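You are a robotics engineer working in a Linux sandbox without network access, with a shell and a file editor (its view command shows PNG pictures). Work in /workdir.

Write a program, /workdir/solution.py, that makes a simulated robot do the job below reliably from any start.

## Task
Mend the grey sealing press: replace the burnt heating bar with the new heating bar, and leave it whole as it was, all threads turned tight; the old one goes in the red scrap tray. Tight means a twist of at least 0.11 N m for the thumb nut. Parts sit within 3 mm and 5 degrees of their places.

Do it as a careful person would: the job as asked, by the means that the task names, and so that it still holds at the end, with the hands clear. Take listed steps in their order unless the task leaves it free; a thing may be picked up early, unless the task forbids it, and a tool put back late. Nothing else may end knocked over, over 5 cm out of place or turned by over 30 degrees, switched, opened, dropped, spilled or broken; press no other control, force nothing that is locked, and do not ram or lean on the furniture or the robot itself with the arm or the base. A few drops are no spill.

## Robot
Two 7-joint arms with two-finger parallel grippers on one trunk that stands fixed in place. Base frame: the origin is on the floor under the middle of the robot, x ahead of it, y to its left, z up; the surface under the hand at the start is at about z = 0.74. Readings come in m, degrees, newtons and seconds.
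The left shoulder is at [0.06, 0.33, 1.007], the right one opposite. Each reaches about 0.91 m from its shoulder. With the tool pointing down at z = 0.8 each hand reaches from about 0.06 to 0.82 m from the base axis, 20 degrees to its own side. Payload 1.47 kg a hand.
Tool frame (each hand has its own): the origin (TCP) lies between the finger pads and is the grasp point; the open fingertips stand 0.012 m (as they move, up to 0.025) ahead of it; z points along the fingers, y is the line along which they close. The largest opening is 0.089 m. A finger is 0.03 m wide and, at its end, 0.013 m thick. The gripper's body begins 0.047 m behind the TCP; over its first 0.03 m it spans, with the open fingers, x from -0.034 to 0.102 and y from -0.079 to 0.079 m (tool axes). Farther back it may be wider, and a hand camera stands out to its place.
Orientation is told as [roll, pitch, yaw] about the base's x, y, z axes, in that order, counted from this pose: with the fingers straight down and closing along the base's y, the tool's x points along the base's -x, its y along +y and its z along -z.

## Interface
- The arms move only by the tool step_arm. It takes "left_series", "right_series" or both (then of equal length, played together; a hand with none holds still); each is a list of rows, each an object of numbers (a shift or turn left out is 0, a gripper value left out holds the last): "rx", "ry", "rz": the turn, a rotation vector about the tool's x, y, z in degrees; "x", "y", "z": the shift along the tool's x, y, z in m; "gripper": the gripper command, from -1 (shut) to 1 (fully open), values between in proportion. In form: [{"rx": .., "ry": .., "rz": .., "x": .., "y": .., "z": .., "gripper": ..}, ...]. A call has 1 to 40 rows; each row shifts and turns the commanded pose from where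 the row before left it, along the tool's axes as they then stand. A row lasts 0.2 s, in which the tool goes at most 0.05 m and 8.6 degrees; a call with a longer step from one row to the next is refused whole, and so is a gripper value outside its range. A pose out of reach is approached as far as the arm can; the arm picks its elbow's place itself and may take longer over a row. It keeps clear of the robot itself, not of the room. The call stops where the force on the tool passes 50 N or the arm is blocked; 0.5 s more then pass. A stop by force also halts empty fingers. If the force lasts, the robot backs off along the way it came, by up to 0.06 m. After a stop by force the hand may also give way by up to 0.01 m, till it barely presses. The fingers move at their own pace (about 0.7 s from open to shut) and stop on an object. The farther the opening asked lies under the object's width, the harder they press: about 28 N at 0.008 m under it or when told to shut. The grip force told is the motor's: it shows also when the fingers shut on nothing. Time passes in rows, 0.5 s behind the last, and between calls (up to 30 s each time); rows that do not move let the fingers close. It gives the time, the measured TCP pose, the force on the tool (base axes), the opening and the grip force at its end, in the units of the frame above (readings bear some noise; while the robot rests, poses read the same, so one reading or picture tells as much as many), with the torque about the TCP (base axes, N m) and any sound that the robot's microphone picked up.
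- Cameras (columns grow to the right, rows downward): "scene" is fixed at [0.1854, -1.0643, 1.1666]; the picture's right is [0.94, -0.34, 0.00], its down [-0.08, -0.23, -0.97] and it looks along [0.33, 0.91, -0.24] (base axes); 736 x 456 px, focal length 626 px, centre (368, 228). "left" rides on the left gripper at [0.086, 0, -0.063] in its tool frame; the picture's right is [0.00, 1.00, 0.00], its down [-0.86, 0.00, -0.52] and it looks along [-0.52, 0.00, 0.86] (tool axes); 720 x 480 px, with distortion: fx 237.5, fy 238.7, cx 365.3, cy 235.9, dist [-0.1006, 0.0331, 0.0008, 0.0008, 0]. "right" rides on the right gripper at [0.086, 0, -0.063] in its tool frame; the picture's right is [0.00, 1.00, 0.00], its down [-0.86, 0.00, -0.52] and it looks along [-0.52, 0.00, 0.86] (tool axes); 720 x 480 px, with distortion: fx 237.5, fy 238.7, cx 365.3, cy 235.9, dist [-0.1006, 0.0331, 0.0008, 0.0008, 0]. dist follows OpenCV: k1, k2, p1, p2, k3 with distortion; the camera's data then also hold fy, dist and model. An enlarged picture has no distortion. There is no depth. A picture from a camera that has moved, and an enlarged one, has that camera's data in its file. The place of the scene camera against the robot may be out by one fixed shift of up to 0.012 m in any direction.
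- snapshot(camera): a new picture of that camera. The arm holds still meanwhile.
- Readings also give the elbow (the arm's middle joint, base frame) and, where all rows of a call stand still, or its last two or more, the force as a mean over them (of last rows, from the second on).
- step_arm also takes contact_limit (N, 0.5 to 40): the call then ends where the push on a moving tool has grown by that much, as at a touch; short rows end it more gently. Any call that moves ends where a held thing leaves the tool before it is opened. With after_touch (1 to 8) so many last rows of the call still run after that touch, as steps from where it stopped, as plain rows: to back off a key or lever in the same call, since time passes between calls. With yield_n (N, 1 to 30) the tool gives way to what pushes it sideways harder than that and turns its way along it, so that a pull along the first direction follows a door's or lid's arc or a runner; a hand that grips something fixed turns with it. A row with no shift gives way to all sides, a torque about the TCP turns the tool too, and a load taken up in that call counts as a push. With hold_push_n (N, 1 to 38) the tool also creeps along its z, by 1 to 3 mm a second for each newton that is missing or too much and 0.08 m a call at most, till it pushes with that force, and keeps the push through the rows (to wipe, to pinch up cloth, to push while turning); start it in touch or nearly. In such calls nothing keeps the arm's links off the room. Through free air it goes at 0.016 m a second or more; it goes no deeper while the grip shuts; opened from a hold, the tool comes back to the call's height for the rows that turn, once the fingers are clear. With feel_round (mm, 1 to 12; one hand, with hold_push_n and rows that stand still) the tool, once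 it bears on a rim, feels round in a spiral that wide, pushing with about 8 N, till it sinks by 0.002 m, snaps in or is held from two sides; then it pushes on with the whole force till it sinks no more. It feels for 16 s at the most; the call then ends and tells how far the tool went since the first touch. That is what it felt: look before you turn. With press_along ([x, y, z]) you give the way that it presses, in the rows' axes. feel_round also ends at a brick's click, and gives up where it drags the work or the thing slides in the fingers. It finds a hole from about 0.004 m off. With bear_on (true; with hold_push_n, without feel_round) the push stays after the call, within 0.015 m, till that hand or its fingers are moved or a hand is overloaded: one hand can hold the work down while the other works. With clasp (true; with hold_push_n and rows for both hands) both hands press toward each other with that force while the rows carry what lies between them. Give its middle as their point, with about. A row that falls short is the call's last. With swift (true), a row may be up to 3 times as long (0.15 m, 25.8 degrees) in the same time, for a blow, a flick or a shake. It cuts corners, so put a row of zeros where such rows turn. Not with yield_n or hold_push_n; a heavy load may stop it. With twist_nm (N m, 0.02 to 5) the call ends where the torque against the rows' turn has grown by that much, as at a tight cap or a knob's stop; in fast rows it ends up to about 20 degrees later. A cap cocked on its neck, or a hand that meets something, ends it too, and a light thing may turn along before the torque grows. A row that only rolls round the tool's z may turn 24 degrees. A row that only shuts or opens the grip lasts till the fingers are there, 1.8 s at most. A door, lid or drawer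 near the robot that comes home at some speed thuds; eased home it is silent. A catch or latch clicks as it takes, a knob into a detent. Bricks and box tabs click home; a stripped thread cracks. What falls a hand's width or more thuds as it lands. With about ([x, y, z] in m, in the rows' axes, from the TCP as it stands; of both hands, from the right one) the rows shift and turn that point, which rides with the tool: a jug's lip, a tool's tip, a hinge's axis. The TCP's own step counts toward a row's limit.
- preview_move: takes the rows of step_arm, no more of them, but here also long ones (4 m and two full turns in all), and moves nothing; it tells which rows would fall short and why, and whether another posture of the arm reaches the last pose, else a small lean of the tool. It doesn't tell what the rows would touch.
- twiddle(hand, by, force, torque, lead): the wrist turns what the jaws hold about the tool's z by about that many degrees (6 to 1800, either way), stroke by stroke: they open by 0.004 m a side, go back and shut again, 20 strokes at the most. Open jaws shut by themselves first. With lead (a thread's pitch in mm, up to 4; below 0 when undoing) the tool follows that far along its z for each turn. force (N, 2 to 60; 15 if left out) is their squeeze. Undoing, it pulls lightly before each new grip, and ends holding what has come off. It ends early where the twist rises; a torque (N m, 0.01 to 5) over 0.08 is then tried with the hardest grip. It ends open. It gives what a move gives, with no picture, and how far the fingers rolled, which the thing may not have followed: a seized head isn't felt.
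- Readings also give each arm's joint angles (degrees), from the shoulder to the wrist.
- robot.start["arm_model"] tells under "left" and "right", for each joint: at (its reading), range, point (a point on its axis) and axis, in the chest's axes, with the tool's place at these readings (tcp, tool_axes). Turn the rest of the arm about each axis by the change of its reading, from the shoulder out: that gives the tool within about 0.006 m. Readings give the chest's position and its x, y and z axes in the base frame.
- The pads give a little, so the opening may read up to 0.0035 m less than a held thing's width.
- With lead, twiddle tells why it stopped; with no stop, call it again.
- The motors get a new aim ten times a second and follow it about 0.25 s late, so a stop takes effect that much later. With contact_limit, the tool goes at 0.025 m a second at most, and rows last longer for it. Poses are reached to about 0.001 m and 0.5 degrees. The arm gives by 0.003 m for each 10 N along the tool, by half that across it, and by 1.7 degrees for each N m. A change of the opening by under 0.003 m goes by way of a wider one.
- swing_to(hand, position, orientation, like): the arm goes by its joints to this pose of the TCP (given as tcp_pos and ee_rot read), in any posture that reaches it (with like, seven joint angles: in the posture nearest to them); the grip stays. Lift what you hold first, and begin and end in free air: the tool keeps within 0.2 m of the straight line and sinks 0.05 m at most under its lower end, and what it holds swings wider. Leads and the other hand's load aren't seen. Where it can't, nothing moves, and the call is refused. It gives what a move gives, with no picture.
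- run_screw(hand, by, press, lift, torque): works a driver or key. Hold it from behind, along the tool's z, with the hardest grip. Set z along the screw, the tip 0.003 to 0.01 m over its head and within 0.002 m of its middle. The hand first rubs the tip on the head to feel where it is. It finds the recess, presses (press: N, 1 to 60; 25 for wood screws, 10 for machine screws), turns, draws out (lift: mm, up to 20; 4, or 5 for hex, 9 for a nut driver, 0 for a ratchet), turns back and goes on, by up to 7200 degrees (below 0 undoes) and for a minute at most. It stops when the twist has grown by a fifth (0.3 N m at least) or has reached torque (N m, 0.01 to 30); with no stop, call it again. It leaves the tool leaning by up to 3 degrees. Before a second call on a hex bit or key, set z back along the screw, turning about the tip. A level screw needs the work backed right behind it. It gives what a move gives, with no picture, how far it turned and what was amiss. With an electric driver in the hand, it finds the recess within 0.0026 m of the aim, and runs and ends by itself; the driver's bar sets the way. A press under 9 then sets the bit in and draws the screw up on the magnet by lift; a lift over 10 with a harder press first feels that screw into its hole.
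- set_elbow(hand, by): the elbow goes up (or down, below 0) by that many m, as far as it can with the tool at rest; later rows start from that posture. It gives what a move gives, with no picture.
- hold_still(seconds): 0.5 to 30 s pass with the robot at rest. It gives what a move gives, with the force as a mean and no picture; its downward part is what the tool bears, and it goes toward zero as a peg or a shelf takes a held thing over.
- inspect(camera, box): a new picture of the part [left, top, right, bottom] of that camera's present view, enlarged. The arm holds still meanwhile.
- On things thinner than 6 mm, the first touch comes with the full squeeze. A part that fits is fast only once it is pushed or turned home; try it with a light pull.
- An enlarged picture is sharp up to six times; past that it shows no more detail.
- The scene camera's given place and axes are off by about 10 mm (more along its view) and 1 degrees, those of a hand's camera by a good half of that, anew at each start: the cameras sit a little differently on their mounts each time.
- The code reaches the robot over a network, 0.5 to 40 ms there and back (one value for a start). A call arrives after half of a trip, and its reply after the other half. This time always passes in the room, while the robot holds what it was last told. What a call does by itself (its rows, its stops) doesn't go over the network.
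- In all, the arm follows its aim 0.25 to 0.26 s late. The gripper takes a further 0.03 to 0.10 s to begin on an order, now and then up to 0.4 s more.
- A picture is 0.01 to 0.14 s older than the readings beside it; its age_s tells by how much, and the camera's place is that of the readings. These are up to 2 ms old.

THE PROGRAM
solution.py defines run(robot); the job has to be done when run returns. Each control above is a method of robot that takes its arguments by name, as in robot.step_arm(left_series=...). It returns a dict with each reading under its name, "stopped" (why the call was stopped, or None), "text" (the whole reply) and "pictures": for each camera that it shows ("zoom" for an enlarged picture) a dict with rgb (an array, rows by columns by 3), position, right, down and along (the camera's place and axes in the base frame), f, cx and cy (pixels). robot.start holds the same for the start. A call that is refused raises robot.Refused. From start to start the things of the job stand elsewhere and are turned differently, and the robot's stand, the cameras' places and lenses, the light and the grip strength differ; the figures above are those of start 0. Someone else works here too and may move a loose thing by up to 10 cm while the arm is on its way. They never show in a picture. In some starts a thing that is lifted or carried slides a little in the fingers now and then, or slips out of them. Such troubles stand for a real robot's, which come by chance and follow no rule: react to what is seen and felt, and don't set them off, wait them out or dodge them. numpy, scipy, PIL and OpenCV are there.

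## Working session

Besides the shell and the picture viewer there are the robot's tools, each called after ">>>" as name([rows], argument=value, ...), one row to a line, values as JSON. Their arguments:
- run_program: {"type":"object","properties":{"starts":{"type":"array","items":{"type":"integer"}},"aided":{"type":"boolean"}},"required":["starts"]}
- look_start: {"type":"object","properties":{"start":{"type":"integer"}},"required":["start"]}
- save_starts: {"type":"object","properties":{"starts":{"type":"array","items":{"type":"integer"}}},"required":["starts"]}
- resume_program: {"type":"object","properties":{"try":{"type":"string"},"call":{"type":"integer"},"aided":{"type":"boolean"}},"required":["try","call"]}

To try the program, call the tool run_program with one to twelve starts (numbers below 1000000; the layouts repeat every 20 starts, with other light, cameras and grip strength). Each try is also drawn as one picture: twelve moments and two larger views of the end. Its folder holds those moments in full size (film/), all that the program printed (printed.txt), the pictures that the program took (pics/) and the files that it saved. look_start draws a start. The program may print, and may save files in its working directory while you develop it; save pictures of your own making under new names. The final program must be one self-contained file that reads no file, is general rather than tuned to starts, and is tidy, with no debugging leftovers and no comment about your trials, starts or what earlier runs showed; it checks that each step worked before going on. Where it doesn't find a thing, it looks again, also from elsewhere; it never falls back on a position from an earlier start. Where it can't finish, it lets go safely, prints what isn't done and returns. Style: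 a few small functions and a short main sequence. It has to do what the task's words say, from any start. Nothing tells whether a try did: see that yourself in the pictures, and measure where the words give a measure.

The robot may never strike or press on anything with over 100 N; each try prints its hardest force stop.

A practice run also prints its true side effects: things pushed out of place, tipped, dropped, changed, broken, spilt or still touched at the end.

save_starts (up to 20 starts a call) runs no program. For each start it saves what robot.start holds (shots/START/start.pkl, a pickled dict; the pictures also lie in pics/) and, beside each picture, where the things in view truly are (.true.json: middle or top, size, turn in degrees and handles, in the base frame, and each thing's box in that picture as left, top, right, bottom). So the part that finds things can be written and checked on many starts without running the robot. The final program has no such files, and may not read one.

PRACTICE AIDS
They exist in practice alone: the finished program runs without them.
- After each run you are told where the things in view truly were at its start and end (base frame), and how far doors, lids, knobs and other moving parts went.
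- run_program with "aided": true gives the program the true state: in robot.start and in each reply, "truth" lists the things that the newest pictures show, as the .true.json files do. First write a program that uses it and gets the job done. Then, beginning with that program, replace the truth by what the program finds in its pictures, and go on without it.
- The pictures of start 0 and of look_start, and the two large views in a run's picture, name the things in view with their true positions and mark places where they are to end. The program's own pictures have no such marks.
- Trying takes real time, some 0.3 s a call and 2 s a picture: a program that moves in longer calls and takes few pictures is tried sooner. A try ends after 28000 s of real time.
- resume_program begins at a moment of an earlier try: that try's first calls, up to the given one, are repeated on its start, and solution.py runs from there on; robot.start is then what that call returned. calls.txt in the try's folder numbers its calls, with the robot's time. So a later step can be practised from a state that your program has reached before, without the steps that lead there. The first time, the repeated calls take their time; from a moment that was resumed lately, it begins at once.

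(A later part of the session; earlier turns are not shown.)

```bash
cd /workdir; cat src/c_parts.py src/d_hand.py
```

```text
# ---------------------------------------------------------------- the parts

@dataclass(eq=False)
class Shape:
    """A part's looks and measures, in a frame at the middle of its underside whose x runs along it."""
    outlines: list  # edges to fit in close pictures
    marks: list  # a shade, points that have it and points that don't: to find the part in wide pictures
    sights: list  # x and radius of what the close pictures take in
    extent: tuple  # back, front, half width, height
    period: int  # it looks the same after a turn by so many degrees
    width: float = 0.0  # between the fingers
    grip: float = 0.03  # the TCP's height when it is grasped
    play: float = 0.0  # on its seat

    def spine(self):
        back, front, half_width, _ = self.extent
        return lattice(np.linspace(back + half_width, front - half_width, 11), [0], [0])

    def turns(self):
        return [pose(yaw=yaw) for yaw in range(0, 360, self.period)]


@dataclass(eq=False)
class Part:
    name: str
    shape: Shape
    levels: tuple  # the heights at which it may lie
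    frame: np.ndarray = None  # where it was last seen
    parking: np.ndarray = None  # where it is laid down meanwhile


def corners(extent):
    back, front, half_width, height = extent
    return lattice((back, front), (-half_width, half_width), (0, height))


def spot(x, radius, margin, z):
    return "brass", ring(x, radius, z, 6), ring(x, radius + margin, z, 10)


def strip(shade, back, front, y, z):
    xs = np.linspace(back + 0.005, front - 0.005, 7)
    beside = lattice(xs, (-y - 0.008, y + 0.008), [z]), lattice((back - 0.008, front + 0.008), np.linspace(-y, y, 5), [z])
    return shade, lattice(xs, (0.005 - y, y - 0.005), [z]), np.vstack(beside)


BODY = 0.792  # the top of the press's body, whose frame lies there, with x toward the forks
PIN, STUD, FORK = 0.082, 0.116, 0.17  # along the press
NUT_TIGHT, NUT_LOOSE, ARM_SEAT = 0.003, 0.008, 0.012  # above the body
HANDLE, KNURL = dict(wall=0.008, rounding=0.0087), dict(wall=0.0102, rounding=0.0007)

ARM = Shape([sides("black", -0.135, -0.07, 0.01, 0.0371, **HANDLE), ends("black", -0.141, -0.064, 0.009, 0.0371, **HANDLE)],
            [strip("black", -0.147, -0.057, 0.018, 0.04),
             ("green", lattice(np.linspace(-0.03, 0.12, 8), (-0.006, 0.006), [0.033]), ring(-0.2, 0.02, 0.033, 8))],
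            [(-0.1, 0.055)], (-0.15, 0.185, 0.019, 0.045), 360, width=0.031, grip=0.034)
COVER = Shape([sides("cloth", -0.093, 0.093, 0.0115, 0.0117), ends("cloth", -0.0978, 0.0978, 0.009, 0.0117)],
              [strip("cloth", -0.098, 0.098, 0.012, 0.012)],
              [(-0.085, 0.035), (0.085, 0.035)], (-0.129, 0.129, 0.013, 0.012), 180, width=0.0253, grip=0.0275, play=0.0015)
NEW_BAR, OLD_BAR = (
    Shape([circle("brass", x, 0.005, 0.0094) for x in (-PIN, PIN)],
          [("brass", ring(x, 0.003, 0.009, 6), lattice(np.linspace(0.6 * x, 0.88 * x, 4), [0], [0.009])) for x in (-PIN, PIN)]
          + [strip(shade, -0.07, 0.07, 0.008, 0.009)],
          [(-PIN, 0.02), (PIN, 0.02)], (-0.092, 0.092, 0.007, 0.009), 180, width=0.0139, grip=0.027, play=0.001)
    for shade in ("pale", "dim"))
NUT = Shape([circle("brass", 0, 0.0106, 0.0148, **KNURL)], [spot(0, 0.006, 0.016, 0.012)],
            [(0, 0.025)], (-0.012, 0.012, 0.012, 0.016), 3, width=0.0225, grip=0.0315)
TRAY = Shape([sides("red", -0.105, 0.105, 0.0424, 0.021, wall=0.016), ends("red", -0.1224, 0.1224, 0.028, 0.021, wall=0.016)],
             [strip("red", -0.125, 0.125, 0.046, 0.015)], [(-0.085, 0.07), (0.085, 0.07)], (-0.123, 0.123, 0.043, 0.022), 180)
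PINS = Shape([circle("brass", x, 0.002, 0.006, wall=0.006) for x in (-PIN, PIN)],
             [spot(x, 0.001, 0.007, 0.003) for x in (-PIN, PIN)], NEW_BAR.sights, NEW_BAR.extent, 180)
NUTS = Shape([circle("brass", x, 0.0106, NUT_TIGHT + 0.0148, **KNURL) for x in (-STUD, STUD)],
             [spot(x, 0.006, 0.016, NUT_TIGHT + 0.012) for x in (-STUD, STUD)],
             [(-STUD, 0.025), (STUD, 0.025)], COVER.extent, 180)
BODY_EXTENT, FORKS_EXTENT = (-0.15, 0.19, 0.046, 0.019), (0.157, 0.19, 0.03, 0.047)


# ---------------------------------------------------------------- the hands

class Trouble(Exception):
    """A step did not work."""


OPEN = 0.089
REACH = 0.705  # from the shoulder, level, at the height of travel
TRAVEL = 0.90  # the TCP's height at which the fingers clear everything on the bench
HOME_JOINTS = [-22, -31, 0, 130, 0, 81, -142]
TOOL_AXES = np.array([-1, 1, -1, -1, 1, -1])  # a hand's frame here has z up and x the way its camera looks
MOUNT = rigid([-0.086, 0, 0.063], Rotation.from_matrix([[0, 0.8559, 0.5172], [1, 0, 0], [0, 0.5172, -0.8559]]).as_matrix())
WIDE_BOX, FINGER_BOXES = (120, 0, 600, 320), ((20, 260, 350, 480), (380, 260, 710, 480))
FINGER_EDGES = np.array([  # the silhouette of one open finger, as its camera sees it
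    [(-16.41, 51.11, 2.45), (-15.96, 51.36, -9.05)], [(-8.83, 57.82, 26.06), (-8.15, 58.2, 8.06)],
    [(-15.63, 51.18, -10.12), (-15.57, 46.99, -10.18)], [(-10.99, 44.56, -10.9), (10.99, 44.32, -10.43)],
    [(13.86, 44.34, -6.0), (13.85, 44.33, 22.0)], [(-8.9, 70.98, 41.74), (-9.04, 64.12, 35.11)]]) / 1000
FINGERS = [lines("black", FINGER_EDGES), lines("black", FINGER_EDGES[:, ::-1] * [1, -1, 1])]


class Hand:
    def __init__(self, robot, side):
        self.robot, self.side, self.sign = robot, side, 1 if side == "left" else -1
        self.shoulder = np.array([0.06, 0.33 * self.sign])
        self.lens = robot.start["pictures"][side]
        self.mount, self.tint = MOUNT, None
        self.part, self.held, self.thickness = None, None, None  # what it holds, its frame in the hand's, the opening
        self.read(robot.start)
        self.aim = self.pose

    def read(self, reply):
        position, angles, self.force, self.width, self.joints = (
            np.array(reply[f"{self.side}_{name}"])
            for name in ("tcp_pos", "ee_rot", "contact_force", "gripper_width", "joint angles"))
        self.pose = rigid(position, Rotation.from_euler("xyz", angles, degrees=True).as_matrix())

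    def play(self, steps, **options):
        """Play steps (shift and rotation vector each); returns why they were stopped, if they were."""
        rows = [dict(zip(("x", "y", "z", "rx", "ry", "rz"), (np.r_[s[:3], np.degrees(s[3:])] * TOOL_AXES).tolist()))
                for s in steps]
        reply = self.robot.step_arm(**{f"{self.side}_series": rows}, **options)
        self.read(reply)
        for step in steps:
            self.aim = self.aim @ nudge(step)
        if reply["stopped"] or "hold_push_n" in options:
            self.aim = self.pose
        if self.part and abs(self.width - self.thickness) > 0.003:
            lost, self.part = self.part, None
            raise Trouble(f"the {lost.name} slipped out of the {self.side} hand")
        return reply["stopped"]

    def grip(self, width):
        self.read(self.robot.step_arm(**{f"{self.side}_series": [{"gripper": 2 * width / OPEN - 1}]}))

    def grips(self, part):
        return abs(self.width - part.shape.width) < 0.004

    def take(self, part, frame):
        """Shut the fingers on a part that has a frame."""
        self.grip(0)
        if self.width < 0.005:
            raise Trouble(f"the fingers missed the {part.name}")
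        self.part, self.held, self.thickness = part, np.linalg.inv(self.aim) @ frame, self.width

    def rest(self):
        self.read(self.robot.hold_still(seconds=0.5))

    def slide(self, *targets, pace=0.04, roll=8.0, **options):
        """Go straight from pose to pose, by pace (m) or roll (degrees) a row; returns why it was stopped, if it was."""
        path = [self.aim]
        for target in targets:
            way = between(path[-1], target)
            turn = roll if np.abs(way[:5]).max() < 1e-6 else min(roll, 8.0)
            path += stages(path[-1], target, pace, turn)
        steps = [between(a, b) for a, b in zip(path, path[1:])]
        for first in range(0, len(steps), 40):
            if stopped := self.play(steps[first:first + 40], **options):
                return stopped
        return None

    def go(self, *targets, **options):
        stopped = self.slide(*targets, **options)
        if stopped or np.linalg.norm(between(self.pose, targets[-1])[:3]) > 0.008:
            self.aim = self.pose
            raise Trouble(f"the {self.side} hand fell short: {stopped or 'out of reach'}")

    def settle(self, target, within=0.0005):
        """Go to a pose nearby, and take out what the joints' friction leaves."""
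        for _ in range(6):
            self.go(target, pace=0.01)
            miss = between(self.pose, target)
            if max(np.abs(miss[:3]).max(), 0.1 * abs(miss[5])) < within:
                break
            self.aim = self.aim @ nudge(0.5 * between(self.aim, self.pose))

    def wind(self, frame):
        """A yaw, counted the way in which this wrist can turn far."""
        return (self.sign * yaw_of(frame) + 30) % 360 - 30

    def reach(self, frame):
        return np.linalg.norm(frame[:2, 3] - self.shoulder)

    def nearest(self, frame):
        """A pose, drawn toward the shoulder as far as it is out of reach."""
        return pose(*unit(self.shoulder - frame[:2, 3]) * max(0, self.reach(frame) - REACH)) @ frame

    def strain(self, frame):
        return self.reach(frame) + abs(self.wind(frame) - 80) / 4000

    def rise(self):
        if self.aim[2, 3] < TRAVEL - 0.005:
            self.go(pose(z=TRAVEL - self.aim[2, 3]) @ self.aim, pace=0.02)

    def route(self, target):
        """Poses that lead to a target and make wide turns well short of what stands behind the press."""
        turn_from, turn_to = (np.array([min(end[0, 3], 0.5), *end[1:3, 3], self.wind(end)]) for end in (self.aim, target))
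        turn = abs(turn_to[3] - turn_from[3])
        stations = np.linspace(turn_from, turn_to, 2 + int(turn / 150)) if turn > 30 else []
        return [pose(x, y, z, self.sign * wind) for x, y, z, wind in stations] + [target]

    def travel(self, target):
        """Rise and cross over to above a pose."""
        self.rise()
        target = pose(z=max(0, TRAVEL - target[2, 3])) @ target
        if np.linalg.norm(between(self.aim, target)) > 0.005:
            self.go(*self.route(target))
            self.aim = self.aim @ nudge(0.3 * between(self.aim, self.pose))

    def withdraw(self):
        """Go aside, and there bring back an elbow that has wandered."""
        home = pose(0.36, 0.45 * self.sign, 1.06, 60 * self.sign)
        self.travel(home)
        if abs(self.joints[2]) > 20:
            self.read(self.robot.swing_to(hand=self.side, position=home[:3, 3].tolist(),
                                          orientation=[0, 0, yaw_of(home)], like=HOME_JOINTS))
            self.aim = self.pose

    def picture(self, box):
        picture = self.robot.inspect(camera=self.side, box=[int(side) for side in box])["pictures"]["zoom"]
        axes = Rotation.from_matrix(np.column_stack([picture[name] for name in ("right", "down", "along")]))
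        self.pose = rigid(self.pose[:3, 3], axes.as_matrix() @ MOUNT[:3, :3].T)
        return picture

    def calibrate(self, station):
        """Find how the camera sits on the hand from its open fingers, seen against two backgrounds."""
        pictures = [self.picture(box) for box in FINGER_BOXES]
        self.travel(station)
        self.rest()
        self.tint = bench_colour(self.picture(WIDE_BOX)["rgb"])
        views = [View(picture, MOUNT, self.tint) for picture in pictures + [self.picture(box) for box in FINGER_BOXES]]
        fingers = pose()
        for reach in (0.012, 0.002):
            fingers = fit(FINGERS, views, fingers, [0.01] * 3 + [2] * 3, reach)
        if agreement(FINGERS, fingers, views) < 0.7:
            raise Trouble(f"the {self.side} camera does not make out its fingers")
        self.mount = np.linalg.inv(fingers) @ MOUNT

    def view(self, box):
        """An enlarged picture of a box of the camera's view, with what the gripper hides marked."""
        view = View(self.picture(box), self.pose @ self.mount, self.tint)
        pad, tip = self.width / 2, 0.027 - 22 * (self.width / 2) ** 2.36
        blocks = [lattice((-0.034, 0.1), (-0.06, 0.06), (0.047, 0.06))]
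        for side in (-1, 1):
            blocks.append(lattice((-0.016, 0.016), (side * pad, side * (pad + 0.011)), (-tip, 0.047)))
            blocks.append(lattice((-0.016, 0.016), (side * (pad + 0.005), side * (pad + 0.03)), (0.037 - tip, 0.047)))
        for block in blocks:
            view.hide(carried(self.pose, block))
        return view

    def close_views(self, shape, frame):
        """Enlarged views of a part's telling places."""
        self.rest()
        views = []
        for along, radius in shape.sights:
            x, y, depth = carried(np.linalg.inv(self.pose @ self.mount) @ frame, [along, 0, shape.extent[3]])
            spread = (x * x + y * y) / depth ** 2
            scale = self.lens["f"] * (1 + self.lens["dist"][0] * spread + self.lens["dist"][1] * spread ** 2) / depth
            half = np.clip(scale * radius * np.sqrt(1 + spread), 40, 240) * np.array([1.5, 1])
            middle = np.clip([self.lens["cx"] + scale * x, self.lens["cy"] + scale * y], half, [720, 480] - half)
            views.append(self.view([*(middle - half), *(middle + half)]))
        return views
```

```bash
cd /workdir; cat src/e_job.py; cat dev/hook.py dev/xres.py dev/x2.py
```

```text
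# ---------------------------------------------------------------- finding things

STATIONS = ((0.52, 0.2, 1.08), (0.47, 0.12, 1.02), (0.58, 0.26, 1.04))  # of the left hand; the right one mirrors it
LOOSE, FLAT, IN_FINGERS = (0.01, 0.01, 0.003, 1, 1, 5), (0.01, 0.01, 0, 0, 0, 5), (0.004, 0.0005, 0.002, 0.3, 3, 0.5)


class Bench:
    """The two hands, and what is known of the things before them."""

    def __init__(self, robot):
        self.robot = robot
        self.hands = [Hand(robot, side) for side in ("left", "right")]
        self.press = Part("press", NUTS, (BODY,))
        self.arm = Part("press arm", ARM, (BODY + ARM_SEAT, TABLE))
        self.nuts = [Part("thumb nut", NUT, (TABLE, BODY + NUT_LOOSE, BODY + NUT_TIGHT)) for _ in range(2)]
        self.cover = Part("cloth cover", COVER, (TABLE, BODY))
        self.new_bar = Part("new heating bar", NEW_BAR, (TABLE + 0.012, TABLE, BODY))
        self.old_bar = Part("burnt heating bar", OLD_BAR, (TABLE + 0.004, TABLE, BODY))
        self.tray = Part("scrap tray", TRAY, (TABLE,))
        self.views = {}
        self.bay = None  # the y at which the bench ends, and that of its yellow line

    def station(self, hand, number):
        x, y, z = STATIONS[number]
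        return pose(x, y * hand.sign, z)

    def survey(self, number):
        """Wide views from both hands, kept until they are found to be out of date."""
        if number not in self.views:
            for hand in sorted(self.hands, key=lambda hand: hand.pose[2, 3]):
                hand.travel(self.station(hand, number))
                hand.rest()
            self.views[number] = [hand.view(WIDE_BOX) for hand in self.hands]
        return self.views[number]

    def make_way(self, hand):
        for other in self.hands:
            if other is not hand or abs(hand.joints[2]) > 45:
                other.withdraw()


def odds(bench, part, z, barred):
    """A chart that favours places near a part's last one, and rules out those where it can't be."""
    chart = -sum(distances(frame[:, 3]) < 0.015 for frame in barred if abs(frame[2, 3] - z) < 0.007)
    if z >= BODY and part is not bench.press and bench.press.frame is not None:
        chart = chart - (distances(bench.press.frame[:, 3]) > 0.16)
    return chart if part.frame is None else chart - 0.4 * distances(part.frame[:, 3])


def sightings(bench, part):
    """Where the wide views show something like a part, the likeliest place first, from one station after another."""
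    for number in range(len(STATIONS)):
        barred = [nut.frame for nut in bench.nuts if part.shape is NUT and nut is not part]
        for _ in range(2):
            found = [search(part.shape, bench.survey(number), z, odds(bench, part, z, barred)) for z in part.levels]
            score, frame = max(found, key=lambda pair: pair[0])
            if score < 0.15:
                break
            if part.frame is not None:
                frame = min((frame @ turn for turn in part.shape.turns()), key=lambda f: abs(between(part.frame, f)[5]))
            yield frame
            barred.append(frame)
    raise Trouble(f"the {part.name} is not to be found")


def grasp_for(hands, shape, *frames):
    """The hand that gets at a part most easily at all of these frames, and its pose for the first of them."""
    def grasps(hand, frame):
        return sorted((frame @ turn @ pose(z=shape.grip) for turn in shape.turns()), key=hand.strain)

    hand = min(hands, key=lambda hand: max(hand.strain(grasps(hand, frame)[0]) for frame in frames))
    return hand, grasps(hand, frames[0])[0]


def inspect(bench, hand, part, guess):
    """Look closely where a part is thought to be, from one side and from above."""
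    grasp = grasp_for([hand], part.shape, guess)[1]
    above = hand.nearest(pose(*grasp[:2, 3], TRAVEL, yaw_of(grasp)) @ pose(part.shape.sights[0][0] + 0.056))
    aside = min((above @ pose(y=side * 0.06) for side in (-1, 1)), key=hand.reach)
    bench.make_way(hand)
    views = []
    for viewpoint in (aside, above):
        hand.travel(viewpoint)
        views += hand.close_views(part.shape, guess)
    frame = fit(part.shape.outlines, views, guess, FLAT if part is bench.press else LOOSE, 0.005)
    level = pose(*frame[:2, 3], min(part.levels, key=lambda z: abs(z - frame[2, 3])), yaw_of(frame))
    if misfit(part.shape, frame, level) < 0.002:
        frame = fit(part.shape.outlines, views, level, FLAT, 0.002)
    return frame if agreement(part.shape.outlines, frame, views) > 0.6 else None


def locate(bench, part, hands, *goals):
    """Find a part where it was last seen, or else anywhere; returns the hand that found it."""
    bench.views.clear()
    for guess in itertools.chain([part.frame], sightings(bench, part)):
        hand = grasp_for(hands, part.shape, guess, *goals)[0]
        if (frame := inspect(bench, hand, part, guess)) is not None:
            if part is not bench.press or misfit(part.shape, frame, part.frame) > part.shape.play:
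                part.frame = frame
            return hand


def misfit(shape, frame, goal):
    """How far the ends of a part are from where they should be."""
    ends = lattice(shape.extent[:2], [0], [0])
    return min(np.linalg.norm(carried(frame @ turn, ends) - carried(goal, ends), axis=1).max() for turn in shape.turns())


def plan_parking(bench):
    """Choose places on bare table for the parts that come off."""
    views = bench.survey(0)
    grey, wood = bare_table(views)
    yellow = np.median(chart_of("brass", views, TABLE), axis=0) * (GRID[0, :, 1] > 0)
    bench.bay = GRID[grey, 1].min(), GRID[0, yellow.argmax(), 1]
    allowed = (GRID[..., 1] < bench.bay[1] - 0.09) & (distances(carried(bench.press.frame, [FORK, 0, 0])) > 0.13)
    taken = [carried(bench.press.frame, corners(BODY_EXTENT)), carried(bench.tray.frame, corners(TRAY.extent)),
             carried(bench.new_bar.frame, corners(NEW_BAR.extent) * [1, 3.5, 1])]
    for part, start in ((bench.cover, 0), (bench.arm, 0), (bench.nuts[0], -STUD), (bench.nuts[1], STUD)):
        free = np.uint8(grey | wood) if part is bench.arm else cv2.dilate(np.uint8(grey), np.ones((7, 7)))
        for outline in taken:
            cv2.fillConvexPoly(free, cv2.convexHull(((outline - GRID[0, 0])[:, 1::-1] / CELL).astype(np.int32)), 0)
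        part.parking = parking_place(bench, part, bench.press.frame @ pose(start), free, allowed)
        taken.append(carried(part.parking, corners(part.shape.extent)))


def parking_place(bench, part, start, free, allowed):
    """The nearest frame where a part and the fingers round it have room."""
    room = cv2.distanceTransform(np.pad(free, 1), cv2.DIST_L2, 5)[1:-1, 1:-1] * CELL - part.shape.extent[2]
    hands = [hand for hand in bench.hands if hand.reach(start) < REACH]
    allowed = allowed & np.any([distances(hand.shoulder) < REACH - 0.02 for hand in hands], axis=0)
    cost = distances(start[:, 3]) + 8 * np.maximum(GRID[..., 0] - 0.62, 0)

    def score(turn):
        spine = carried(turn @ pose(yaw=yaw_of(start)), part.shape.spine())
        spare = np.minimum(np.min(shifted(room, spine), axis=0), room - 0.024)
        return np.where(allowed & (spare > 0), 15 * np.minimum(spare, 0.025) - cost, -np.inf)

    value, frame = best_frame(((yaw_of(start) + yaw, score(pose(yaw=yaw)) - abs(yaw) / 2000) for yaw in range(-110, 111, 5)), TABLE)
    if value == -np.inf:
        raise Trouble(f"there is no room to lay the {part.name} down")
    return frame


# ---------------------------------------------------------------- handling things

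STROKE, STROKE_RISE = 130, 0.00029  # degrees, and what the thread gives for them
NUT_GRIP = BODY + 0.0395  # the TCP's height at a nut on its stud: the fingertips just clear the cover
MEETING = pose(0.42, 0, 0.94)  # where the hands pass a part to each other


def reach_down(hand, grasp, opening):
    hand.travel(grasp)
    hand.grip(opening)
    hand.go(pose(z=0.025) @ grasp, pace=0.01, contact_limit=10)
    hand.settle(pose(z=0.025) @ grasp, 0.001)
    if hand.slide(grasp, pace=0.004, contact_limit=6):
        if hand.pose[2, 3] > grasp[2, 3] + 0.003:
            raise Trouble("the fingers met something on their way down")
        hand.go(pose(z=0.002) @ hand.aim)


def let_go(hand):
    hand.part = None
    if hand.width < OPEN - 0.005:
        hand.grip(min(OPEN, max(hand.width + 0.014, 0.03)))
    hand.rise()
    hand.grip(OPEN)


def stroke_ends(hand, nut):
    """The hand's poses at a nut on its stud, turned fully clockwise and fully anticlockwise."""
    return [pose(*nut.frame[:2, 3], NUT_GRIP, 75 * hand.sign + way * STROKE / 2) for way in (-1, 1)]


def grip_nut(hand, nut, at):
    if hand.width < 0.028:
        hand.grip(0.031)
    hand.go(at, roll=19)
    hand.grip(0)
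    if not hand.grips(nut):
        raise Trouble("the fingers missed the thumb nut")


def comes_free(hand):
    """Pull lightly on what is gripped."""
    here, height = hand.aim, hand.pose[2, 3]
    hand.play([np.r_[0.002 * UP, 0, 0, 0]] * 2 + [np.zeros(6)] * 3)
    if hand.force[2] > -2.5 and hand.pose[2, 3] > height + 0.002:
        return True
    hand.go(here)
    return False


def unscrew(hand, nut):
    """Turn a nut till it is off its thread, and keep hold of it."""
    start, end = stroke_ends(hand, nut)
    reach_down(hand, start, 0.035)
    hand.settle(start)
    for count in range(30):
        grip_nut(hand, nut, start)
        hand.go(end, roll=15)
        if nut.frame[2, 3] + (count + 3) * STROKE_RISE > BODY + NUT_LOOSE and comes_free(hand):
            return
    raise Trouble("the thumb nut does not come off")


def screw_down(bench, nut):
    """Run a nut down its stud, tighten it, and check that it bears the twist and sits low."""
    hand = locate(bench, nut, bench.hands)
    end, start = stroke_ends(hand, nut)
    reach_down(hand, pose(z=0.003) @ start, 0.035)
    hand.settle(pose(z=0.003) @ start)
    for count in range(30):
        rise, push = (0.003, 0.0015) if count < 3 else (0, 0)  # a push starts the thread
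        grip_nut(hand, nut, pose(z=rise) @ start)
        if push:
            hand.go(pose(z=rise - push) @ start)
        if hand.slide(pose(z=rise - push) @ end, roll=12, twist_nm=0.12):
            break
    for _ in range(4):
        grip_nut(hand, nut, start)
        tight = hand.slide(start @ pose(yaw=-60), roll=2, twist_nm=0.19) and abs(np.degrees(between(start, hand.pose)[5])) < 20
        if tight:
            break
    let_go(hand)
    locate(bench, nut, [hand])
    if not tight or nut.frame[2, 3] > BODY + NUT_TIGHT + 0.002:
        raise Trouble("the thumb nut is not tight")


def pick(bench, hand, part):
    """Take a part from where it was just seen, and lift it off its seat."""
    if part.shape is NUT and min(apart(part.frame, bench.press.frame @ pose(x)) for x in (-STUD, STUD)) < 0.005:
        unscrew(hand, part)
        part.frame = pose(*part.frame[:2, 3], BODY + NUT_LOOSE)
    else:
        reach_down(hand, grasp_for([hand], part.shape, part.frame)[1], part.shape.width + 0.02)
        hand.grip(0)
        if not hand.grips(part):
            raise Trouble(f"the fingers missed the {part.name}")
    hand.part, hand.held, hand.thickness = part, pose(z=-part.shape.grip), hand.width
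    hand.go(pose(z=0.02) @ hand.aim, pace=0.003, contact_limit=14)


def floor_under(bench, part, frame):
    """The height of the tallest thing that may stand under a part at a frame."""
    spine = carried(frame, part.shape.spine())
    tops = [TABLE + (TRAY.extent[3] if bench.bay[0] < spine[:, 1].min() and spine[:, 1].max() < bench.bay[1] else 0.1)]
    things = [(bench.press.frame, BODY_EXTENT), (bench.press.frame, FORKS_EXTENT), (bench.arm.frame, ARM.extent)]
    for place, (back, front, half_width, height) in things[:2 if part is bench.arm else 3]:
        x, y, _ = carried(np.linalg.inv(place), spine).T
        if np.any((x > back - 0.03) & (x < front + 0.03) & (np.abs(y) < half_width + 0.03)):
            tops.append(place[2, 3] + height)
    return max(tops)


def carry(bench, hand, target):
    """Take the held part to above a pose of the hand, no higher than it needs to clear what lies on the way."""
    path = [hand.aim]
    for station in hand.route(target):
        path += stages(path[-1], station, 0.02, 7)
    floors = np.pad([floor_under(bench, hand.part, at @ hand.held) for at in path], 1, "edge")
    floors = np.max([floors[:-2], floors[1:-1], floors[2:]], axis=0)
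    clearance = 0.012 + 0.12 * hand.part.shape.extent[1]
    hand.go(*(pose(z=floor + clearance - (at @ hand.held)[2, 3]) @ at for at, floor in zip(path, floors)), pace=0.025)


def put(bench, hand, goal, seated):
    """Lower the held part to a frame, by sight and then by touch, and let go of it there."""
    shape = hand.part.shape
    goal = min((goal @ turn for turn in shape.turns()),
               key=lambda frame: hand.strain(frame) + abs(hand.wind(frame) - hand.wind(hand.aim)) / 3000)
    clear = pose(z=0.035 if shape is ARM else 0.02)
    carry(bench, hand, goal @ np.linalg.inv(hand.held))
    hand.go(clear @ goal @ np.linalg.inv(hand.held), pace=0.01, contact_limit=6)
    if seated:
        views = hand.close_views(shape, hand.pose @ hand.held)
        frame = fit(shape.outlines, views, hand.pose @ hand.held, IN_FINGERS, 0.005)
        if agreement(shape.outlines, frame, views) > 0.2:
            hand.held = np.linalg.inv(hand.pose) @ frame
        hand.settle(clear @ goal @ np.linalg.inv(hand.held))
    target = goal @ np.linalg.inv(hand.held)
    touched = hand.slide(pose(z=-0.008) @ target, pace=0.002, contact_limit=4)
    if seated and hand.pose[2, 3] > target[2, 3] + 0.002:
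        hand.play([np.zeros(6)] * 3, hold_push_n=4, feel_round=4)
    if seated and (not touched or hand.pose[2, 3] > target[2, 3] + 0.003):
        raise Trouble(f"the {hand.part.name} does not go down into its place")
    hand.part.frame = goal
    let_go(hand)


def hand_over(bench, giver):
    """Pass a long part, held on its side or back, to the other hand, which takes it from its top; returns that hand."""
    part, taker = giver.part, next(hand for hand in bench.hands if hand is not giver)
    _, sideways, upward = giver.held[:3, 2]
    facing = pose(yaw=180 * (sideways * giver.sign > 0.5))
    giver.travel(MEETING @ facing)
    giver.go(MEETING @ leaning(roll=-giver.sign * np.degrees(np.arccos(upward)) / 2) @ facing)
    frame, along = giver.aim @ giver.held, np.linalg.inv(giver.held)[0, 3]
    grasp = frame @ pose(along - np.copysign(0.05, along), 0, part.shape.grip, 180 * (along < 0))
    back = pose(z=0.18)
    taker.travel(levelled(grasp @ back))
    taker.grip(part.shape.width + 0.03)
    taker.go(grasp @ back, grasp @ pose(z=0.05))
    taker.go(grasp, pace=0.005, contact_limit=8)
    taker.take(part, frame)
    giver.part = None
    giver.grip(giver.width + 0.02)
    giver.go(giver.aim @ back, levelled(giver.aim @ back))
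    giver.withdraw()
    taker.go(levelled(grasp))
    return taker


def move(bench, part, support, place):
    """Bring a part to a place, given in the frame of a support or (without one) in the base frame, and check it."""
    def goal():
        return support.frame @ place if support else place

    def in_place():
        return misfit(part.shape, part.frame, goal()) < (0.0025 if support is bench.press else 0.02)

    hand = locate(bench, part, bench.hands, goal())
    if in_place():
        return
    if support is bench.tray or support and part.frame[2, 3] < BODY - 0.01:
        locate(bench, support, [hand])
        hand = locate(bench, part, bench.hands, goal())
    pick(bench, hand, part)
    put(bench, hand, goal(), seated=support is bench.press)
    locate(bench, part, [hand])
    if not in_place():
        raise Trouble(f"the {part.name} is not in its place")


# ---------------------------------------------------------------- the job

ATTEMPTS = 6


def empty_hands(bench):
    """Lay aside what a hand still holds, and take the fingers off the work."""
    for hand in bench.hands:
        if hand.part:
            hand.go(pose(z=0.02) @ hand.aim, pace=0.003, contact_limit=14)
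            put(bench, hand, hand.part.parking, seated=False)
        let_go(hand)


def persist(step, bench, *arguments):
    """Do a step, starting it afresh where it goes wrong."""
    for attempt in range(ATTEMPTS):
        try:
            if attempt:
                empty_hands(bench)
            return step(bench, *arguments)
        except (Trouble, bench.robot.Refused) as trouble:
            if attempt == ATTEMPTS - 1:
                raise
            print(f"{trouble}; trying again")


def look_round(bench):
    """Calibrate the cameras, find the press, the new bar and the tray, and plan where to lay parts down."""
    for hand in bench.hands:
        hand.calibrate(bench.station(hand, 0))
    bench.arm.frame = next(sightings(bench, bench.arm))
    bench.press.frame = pose(*bench.arm.frame[:2, 3], BODY, yaw_of(bench.arm.frame))
    for part in (bench.new_bar, bench.tray):
        part.frame = next(sightings(bench, part))
    bench.new_bar.parking, bench.old_bar.parking = bench.new_bar.frame, bench.tray.frame @ pose(z=0.004)
    plan_parking(bench)


def find_press(bench, shape):
    bench.press.shape = shape
    locate(bench, bench.press, bench.hands)


def mend(bench):
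    press = bench.press
    persist(look_round, bench)
    persist(move, bench, bench.arm, None, bench.arm.parking)
    persist(find_press, bench, NUTS)
    for nut, x in zip(bench.nuts, (-STUD, STUD)):
        nut.frame = press.frame @ pose(x, 0, NUT_TIGHT)
    for nut in bench.nuts:
        persist(move, bench, nut, None, nut.parking)
    bench.cover.frame = bench.old_bar.frame = press.frame
    persist(move, bench, bench.cover, None, bench.cover.parking)
    persist(move, bench, bench.old_bar, bench.tray, pose(z=0.004))
    press.shape = PINS
    persist(move, bench, bench.new_bar, press, pose())
    press.shape = NEW_BAR
    persist(move, bench, bench.cover, press, pose())
    press.shape = COVER
    for nut, x in zip(bench.nuts, (-STUD, STUD)):
        persist(move, bench, nut, press, pose(x, 0, NUT_LOOSE))
        persist(screw_down, bench, nut)
    press.shape = NUTS
    persist(move, bench, bench.arm, press, pose(z=ARM_SEAT))


def clear_hands(bench):
    empty_hands(bench)
    for hand in bench.hands:
        hand.withdraw()


def run(robot):
    bench = Bench(robot)
    try:
        mend(bench)
        print("The press is mended.")
    except (Trouble, robot.Refused) as trouble:
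        print(f"The press is not mended: {trouble}")
    persist(clear_hands, bench)


# ---- dev hook
import pickle, builtins, traceback
_log = open('log.txt', 'w')
def log(*a): builtins.print(*a, file=_log, flush=True)
def print(*a): log('PRINT', *a); builtins.print(f"[#{Spy.me.n}]", *a)
np.set_printoptions(precision=4, suppress=True, linewidth=200)
class Spy:
    def __init__(s, robot): Spy.me = s; s.robot, s.start, s.Refused, s.n, s.pics, s.last, s.tag, s.truth, s.fits = robot, robot.start, robot.Refused, 0, [], robot.start, '', {}, []
    def __getattr__(s, name):
        def call(**k):
            s.n += 1; r = getattr(s.robot, name)(**k)
            if 'time_s' in r: s.last = r
            if r.get('truth'): s.truth = r['truth']
            if name == 'inspect':
                r['pictures']['zoom']['idx'] = len(s.pics); pic = dict(r['pictures']['zoom']); pic.pop('rgb'); side = k['camera']
                s.pics.append(dict(pic, n=s.n, tag=s.tag, side=side, box=k['box'], p=s.last.get(side + '_tcp_pos'), rot=s.last.get(side + '_ee_rot'), w=s.last.get(side + '_gripper_width'), truth=r.get('truth')))
            elif name == 'swing_to': log(f"  #{s.n} SWING {k['hand']}", r[k['hand'] + '_joint angles'], r[k['hand'] + '_tcp_pos'])
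            elif name == 'step_arm':
                side = 'left' if 'left_series' in k else 'right'; g = lambda n: np.array(r[side + '_' + n]); rows = k[side + '_series']
                opt = {a: b for a, b in k.items() if 'series' not in a}
                extra = [l[:160] for l in r['text'].split('\n') if not l.startswith(('left_', 'right_', 'chest', 'time', 'stopped')) and 'joints allow' not in l]
                log(f"  #{s.n} t={r['time_s']} {side[0]} {len(rows)}{' g' if 'gripper' in rows[0] else ''} {opt or ''} p={g('tcp_pos')} r={g('ee_rot')} F={g('contact_force')} Tz={g('torque')[2]} w={g('gripper_width')} q={g('joint angles')[:3]} {'STOP ' + r['stopped'][:90] if r['stopped'] else ''} {extra or ''}")
            return r
        return call
def _fmt(f): return f"{(f[:3, 3] * 1000).round(1)} {Rotation.from_matrix(f[:3, :3]).as_euler('xyz', degrees=True).round(1)}"
_view_init = View.__init__
def _vi(self, picture, camera, tint): _view_init(self, picture, camera, tint); self.idx, self.tint, self.hidden = picture['idx'], tint, []
View.__init__ = _vi
_hide = View.hide
def _hd(self, points): _hide(self, points); self.hidden.append(points)
View.hide = _hd
_fit = fit
def fit(outlines, views, start, freedom, reach):
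    frame = _fit(outlines, views, start, freedom, reach); s = Spy.me
    name = next((k for k, v in globals().items() if isinstance(v, Shape) and v.outlines is outlines), 'FINGERS')
    want = dict(ARM='cloth cover|press arm', COVER='cloth cover', NEW_BAR='new heating bar', OLD_BAR='burnt heating bar', NUT='thumb nut', TRAY='red scrap tray', PINS='grey press body', NUTS='thumb nut').get(name, '').split('|')
    tr = [t for t in s.truth if t['name'] in want and 'centre' in t]
    log(f"FIT {len(s.fits)} {name} {'hand' if freedom is IN_FINGERS else 'flat' if freedom is FLAT else 'loose'} {_fmt(frame)} moved {(between(start, frame)[:3] * 1000).round(1)} agree {[round(float(agreement([o], frame, views)), 2) for o in outlines]}", [(t['centre'], t['yaw'], t['tilt']) for t in tr])
    s.fits.append(dict(name=name, start=start, frame=frame, freedom=freedom, n=s.n, views=[(v.idx, v.camera, v.tint, v.hidden) for v in views], truth=s.truth))
    return frame
_search = search
def search(shape, views, z, bias):
    r = _search(shape, views, z, bias); log('SEARCH', next(k for k, v in globals().items() if v is shape), '%.2f' % r[0], _fmt(r[1]), [v.idx for v in views]); return r
def _wrap(name):
    f = globals()[name]
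    def g(*a, **k):
        log(f"STEP {name} #{Spy.me.n} t={Spy.me.last['time_s']}", [x.name if isinstance(x, Part) else x.side if isinstance(x, Hand) else _fmt(x) for x in a if isinstance(x, (Part, Hand, np.ndarray))])
        return f(*a, **k)
    globals()[name] = g
for _n in ('move', 'put', 'unscrew', 'screw_down'): _wrap(_n)
_run = run
def run(robot):
    s = Spy(robot)
    if not all(k in s.start.get('pictures', {}) for k in ('left', 'right')):
        s.start = dict(s.start, pictures={k: robot.snapshot(camera=k)['pictures'][k] for k in ('left', 'right')})
    try: _run(s)
    except Exception: log(traceback.format_exc()); raise
    finally: pickle.dump(s.pics, open('pics.pkl', 'wb')); pickle.dump(s.fits, open('fits.pkl', 'wb'))

def truth_of(name): return [t for t in Spy.me.truth if t['name']==name and 'centre' in t]
def restore(bench):
    """bench state from truth, for resumed practice"""
    for h in bench.hands: h.withdraw()
    for h in bench.hands: h.calibrate(bench.station(h,0))
    T={}; nuts=[]
    for h in bench.hands:
        h.picture(WIDE_BOX)
        for t in Spy.me.truth:
            if 'centre' in t:
                T[t['name']]=t
                if t['name']=='thumb nut' and t['centre'] not in [n['centre'] for n in nuts]: nuts.append(t)
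    log(T.keys(), nuts)
    fr=lambda n,z,dy=0: pose(*T[n]['centre'][:2],z,T[n]['yaw']+dy)
    bench.press.frame=fr('grey press body',BODY,180)@pose(-0.0195,-0.004)
    bench.arm.frame=fr('press arm',TABLE,180)@pose(-0.015)
    bench.cover.frame=fr('cloth cover',TABLE); bench.new_bar.frame=fr('new heating bar',0.752); bench.tray.frame=fr('red scrap tray',TABLE)
    bench.old_bar.frame=fr('burnt heating bar',0.744)
    for n,t in zip(bench.nuts,sorted(nuts,key=lambda t:t['centre'][1])): n.frame=pose(*t['centre'][:2],TABLE)
    for p in (bench.arm,bench.cover,bench.new_bar,bench.old_bar,*bench.nuts): p.parking=p.frame
    views=bench.survey(0); grey,wood=bare_table(views)
    yellow = np.median(chart_of("brass", views, TABLE), axis=0) * (GRID[0, :, 1] > 0)
    bench.bay = GRID[grey, 1].min(), GRID[0, yellow.argmax(), 1]
    bench.press.shape=PINS
def photos(bench,hand,part,tag):
    Spy.me.tag=tag; bench.views.clear(); bench.survey(0); bench.make_way(hand)
    g=grasp_for([hand],part.shape,part.frame)[1]; above=hand.nearest(pose(*g[:2,3],TRAVEL+0.03,yaw_of(g))@pose(0.03))
    for y in (-0.1,0,0.1):
        hand.travel(hand.nearest(above@pose(y=y))); hand.rest(); hand.view((120,20,600,340))
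    log('TRUTH',tag,truth_of(part.name)); Spy.me.tag=''

def mend(bench):
    restore(bench)
    for part in (bench.new_bar,bench.cover,bench.arm):
        w,h=part.shape.width,part.shape.extent[3]*(0.75 if part is bench.arm else 1)
        hand=locate(bench,part,bench.hands)
        for k,angle in enumerate((90,90,180)):
          try:
            hand,grasp=grasp_for(bench.hands,part.shape,part.frame); bench.make_way(hand)
            reach_down(hand,grasp,0.06); hand.take(part,part.frame@pose(z=h/2)@leaning(roll=angle)@pose(z=-(w if angle==90 else h)/2))
            hand.go(pose(z=0.02)@hand.aim,pace=0.003,contact_limit=14)
            log('HANDOVER',part.name,angle)
            _take=Hand.take
            def take(self,p,f):
                _take(self,p,f); Spy.me.tag='over'; r=bench.robot.inspect(camera='scene',box=[150,0,510,240]); Spy.me.tag=''
                log('  forces',[ (s,Spy.me.last[s+'_contact_force'],Spy.me.last[s+'_joint angles']) for s in('left','right')])
            Hand.take=take
            try: hand=hand_over(bench,hand)
            finally: Hand.take=_take
            put(bench,hand,part.parking,False)
            part.frame=levelled(pose(z=part.parking[2,3]-(hand.aim@hand.held)[2,3])@hand.aim@hand.held)
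            if angle==90: w,h=h,w
            photos(bench,hand,part,f'{part.name}{k}')
          except Trouble as e:
            print(e); empty_hands(bench); break
```

```bash
cd /workdir; cat lg.sh; cat dev/sp.py dev/ds.py; ls runs/022_start100 runs/022_start100/pics | head -80; grep -n -E "HANDOVER|TRUTH|forces|PRINT" runs/022_start100/log.txt | cut -c1-400
```

```text
#!/bin/bash
# lg.sh run from to
awk -v a=$2 -v b=$3 '{ if (match($0,/^  #[0-9]+/)) n=substr($0,4,RLENGTH-3)+0; if (n>=a && n<=b) print }' /workdir/runs/$1/log.txt | sed -e "s/contact_limit/cl/; s/stopped in row/row/; s/the force on the tool changed by as much as was asked.*/force/; s/  */ /g; s/\[ /[/g; s/ \]/]/g" | cut -c1-${4:-210}
# sp.py cols scale run:idx,idx ...   -> m.png
from ds import *
ims=[]
for a in sys.argv[3:]:
    run,ids=a.split(':'); P=pics(run,load=False)
    for i in ids.split(','): ims.append(np.array(Image.open(P[int(i)]['file']).convert('RGB')))
sheet(ims,int(sys.argv[1]),float(sys.argv[2]))
import sys, pickle, glob, numpy as np, cv2
from PIL import Image
sys.path.insert(0,'/workdir/dev')
from vlib import sheet
for f in sorted(glob.glob('/workdir/src/[a-e]_*.py')): exec(compile(open(f).read(),f,'exec'))
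np.set_printoptions(precision=4, suppress=True, linewidth=200)
def pics(run,tag=None,side=None,load=True):
    P=pickle.load(open(f'/workdir/runs/{run}/pics.pkl','rb'))
    files=sorted(glob.glob(f'/workdir/runs/{run}/pics/*_zoom.png'),key=lambda f:int(f.split('/')[-1].split('_')[0]))
    for p,f in zip(P,files): p['file']=f
    P=[p for p in P if (tag is None or p['tag'].startswith(tag)) and (side is None or p['side']==side)]
    if load:
        for p in P: p['rgb']=np.array(Image.open(p['file']).convert('RGB'))
    return P
def handpose(p):
    axes=Rotation.from_matrix(np.column_stack([p[n] for n in ('right','down','along')])).as_matrix()@MOUNT[:3,:3].T
    return rigid(p['p'],axes)
runs/022_start100:
calls.txt
film
film.png
fits.pkl
log.txt
pics
pics.pkl
printed.txt
solution.py

runs/022_start100/pics:
382_left.json
382_left.png
383_right.json
383_right.png
385_zoom.json
385_zoom.png
386_zoom.json
386_zoom.png
389_zoom.json
389_zoom.png
390_zoom.json
390_zoom.png
391_zoom.json
391_zoom.png
392_zoom.json
392_zoom.png
393_zoom.json
393_zoom.png
396_zoom.json
396_zoom.png
397_zoom.json
397_zoom.png
398_zoom.json
398_zoom.png
399_zoom.json
399_zoom.png
400_zoom.json
400_zoom.png
403_zoom.json
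403_zoom.png
404_zoom.json
404_zoom.png
408_zoom.json
408_zoom.png
409_zoom.json
409_zoom.png
412_zoom.json
412_zoom.png
413_zoom.json
413_zoom.png
431_zoom.json
431_zoom.png
448_zoom.json
448_zoom.png
449_zoom.json
449_zoom.png
453_zoom.json
453_zoom.png
456_zoom.json
456_zoom.png
459_zoom.json
459_zoom.png
477_zoom.json
477_zoom.png
493_zoom.json
493_zoom.png
494_zoom.json
494_zoom.png
500_zoom.json
500_zoom.png
503_zoom.json
503_zoom.png
506_zoom.json
506_zoom.png
21:HANDOVER new heating bar 90
30:  forces [('left', [-0.2, -1.7, -2.3], [18.4, -4.5, 12.3, 136.7, 66.3, 42.7, -18.7]), ('right', [-0.6, 1.5, 2.2], [-17.5, 1.6, 40.9, 130.1, 60.9, 46.6, -19.9])]
49:TRUTH new heating bar0 [{'name': 'new heating bar', 'centre': [0.485, 0.021, 0.759], 'size': [0.184, 0.014, 0.009], 'yaw': -79.0, 'tilt': 90, 'foot_top_z': [0.752, 0.766]}]
58:HANDOVER new heating bar 90
67:  forces [('left', [0.5, -1.0, -1.8], [5.2, -5.2, 25.2, 136.6, 66.8, 43.7, -18.6]), ('right', [-0.2, 1.8, 1.6], [88.8, -30.5, -55.1, 152.0, 32.7, 23.8, -175.9])]
87:TRUTH new heating bar1 [{'name': 'new heating bar', 'centre': [0.483, 0.021, 0.756], 'size': [0.184, 0.014, 0.009], 'yaw': -79.0, 'tilt': 180, 'foot_top_z': [0.752, 0.761]}]
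96:HANDOVER new heating bar 180
```

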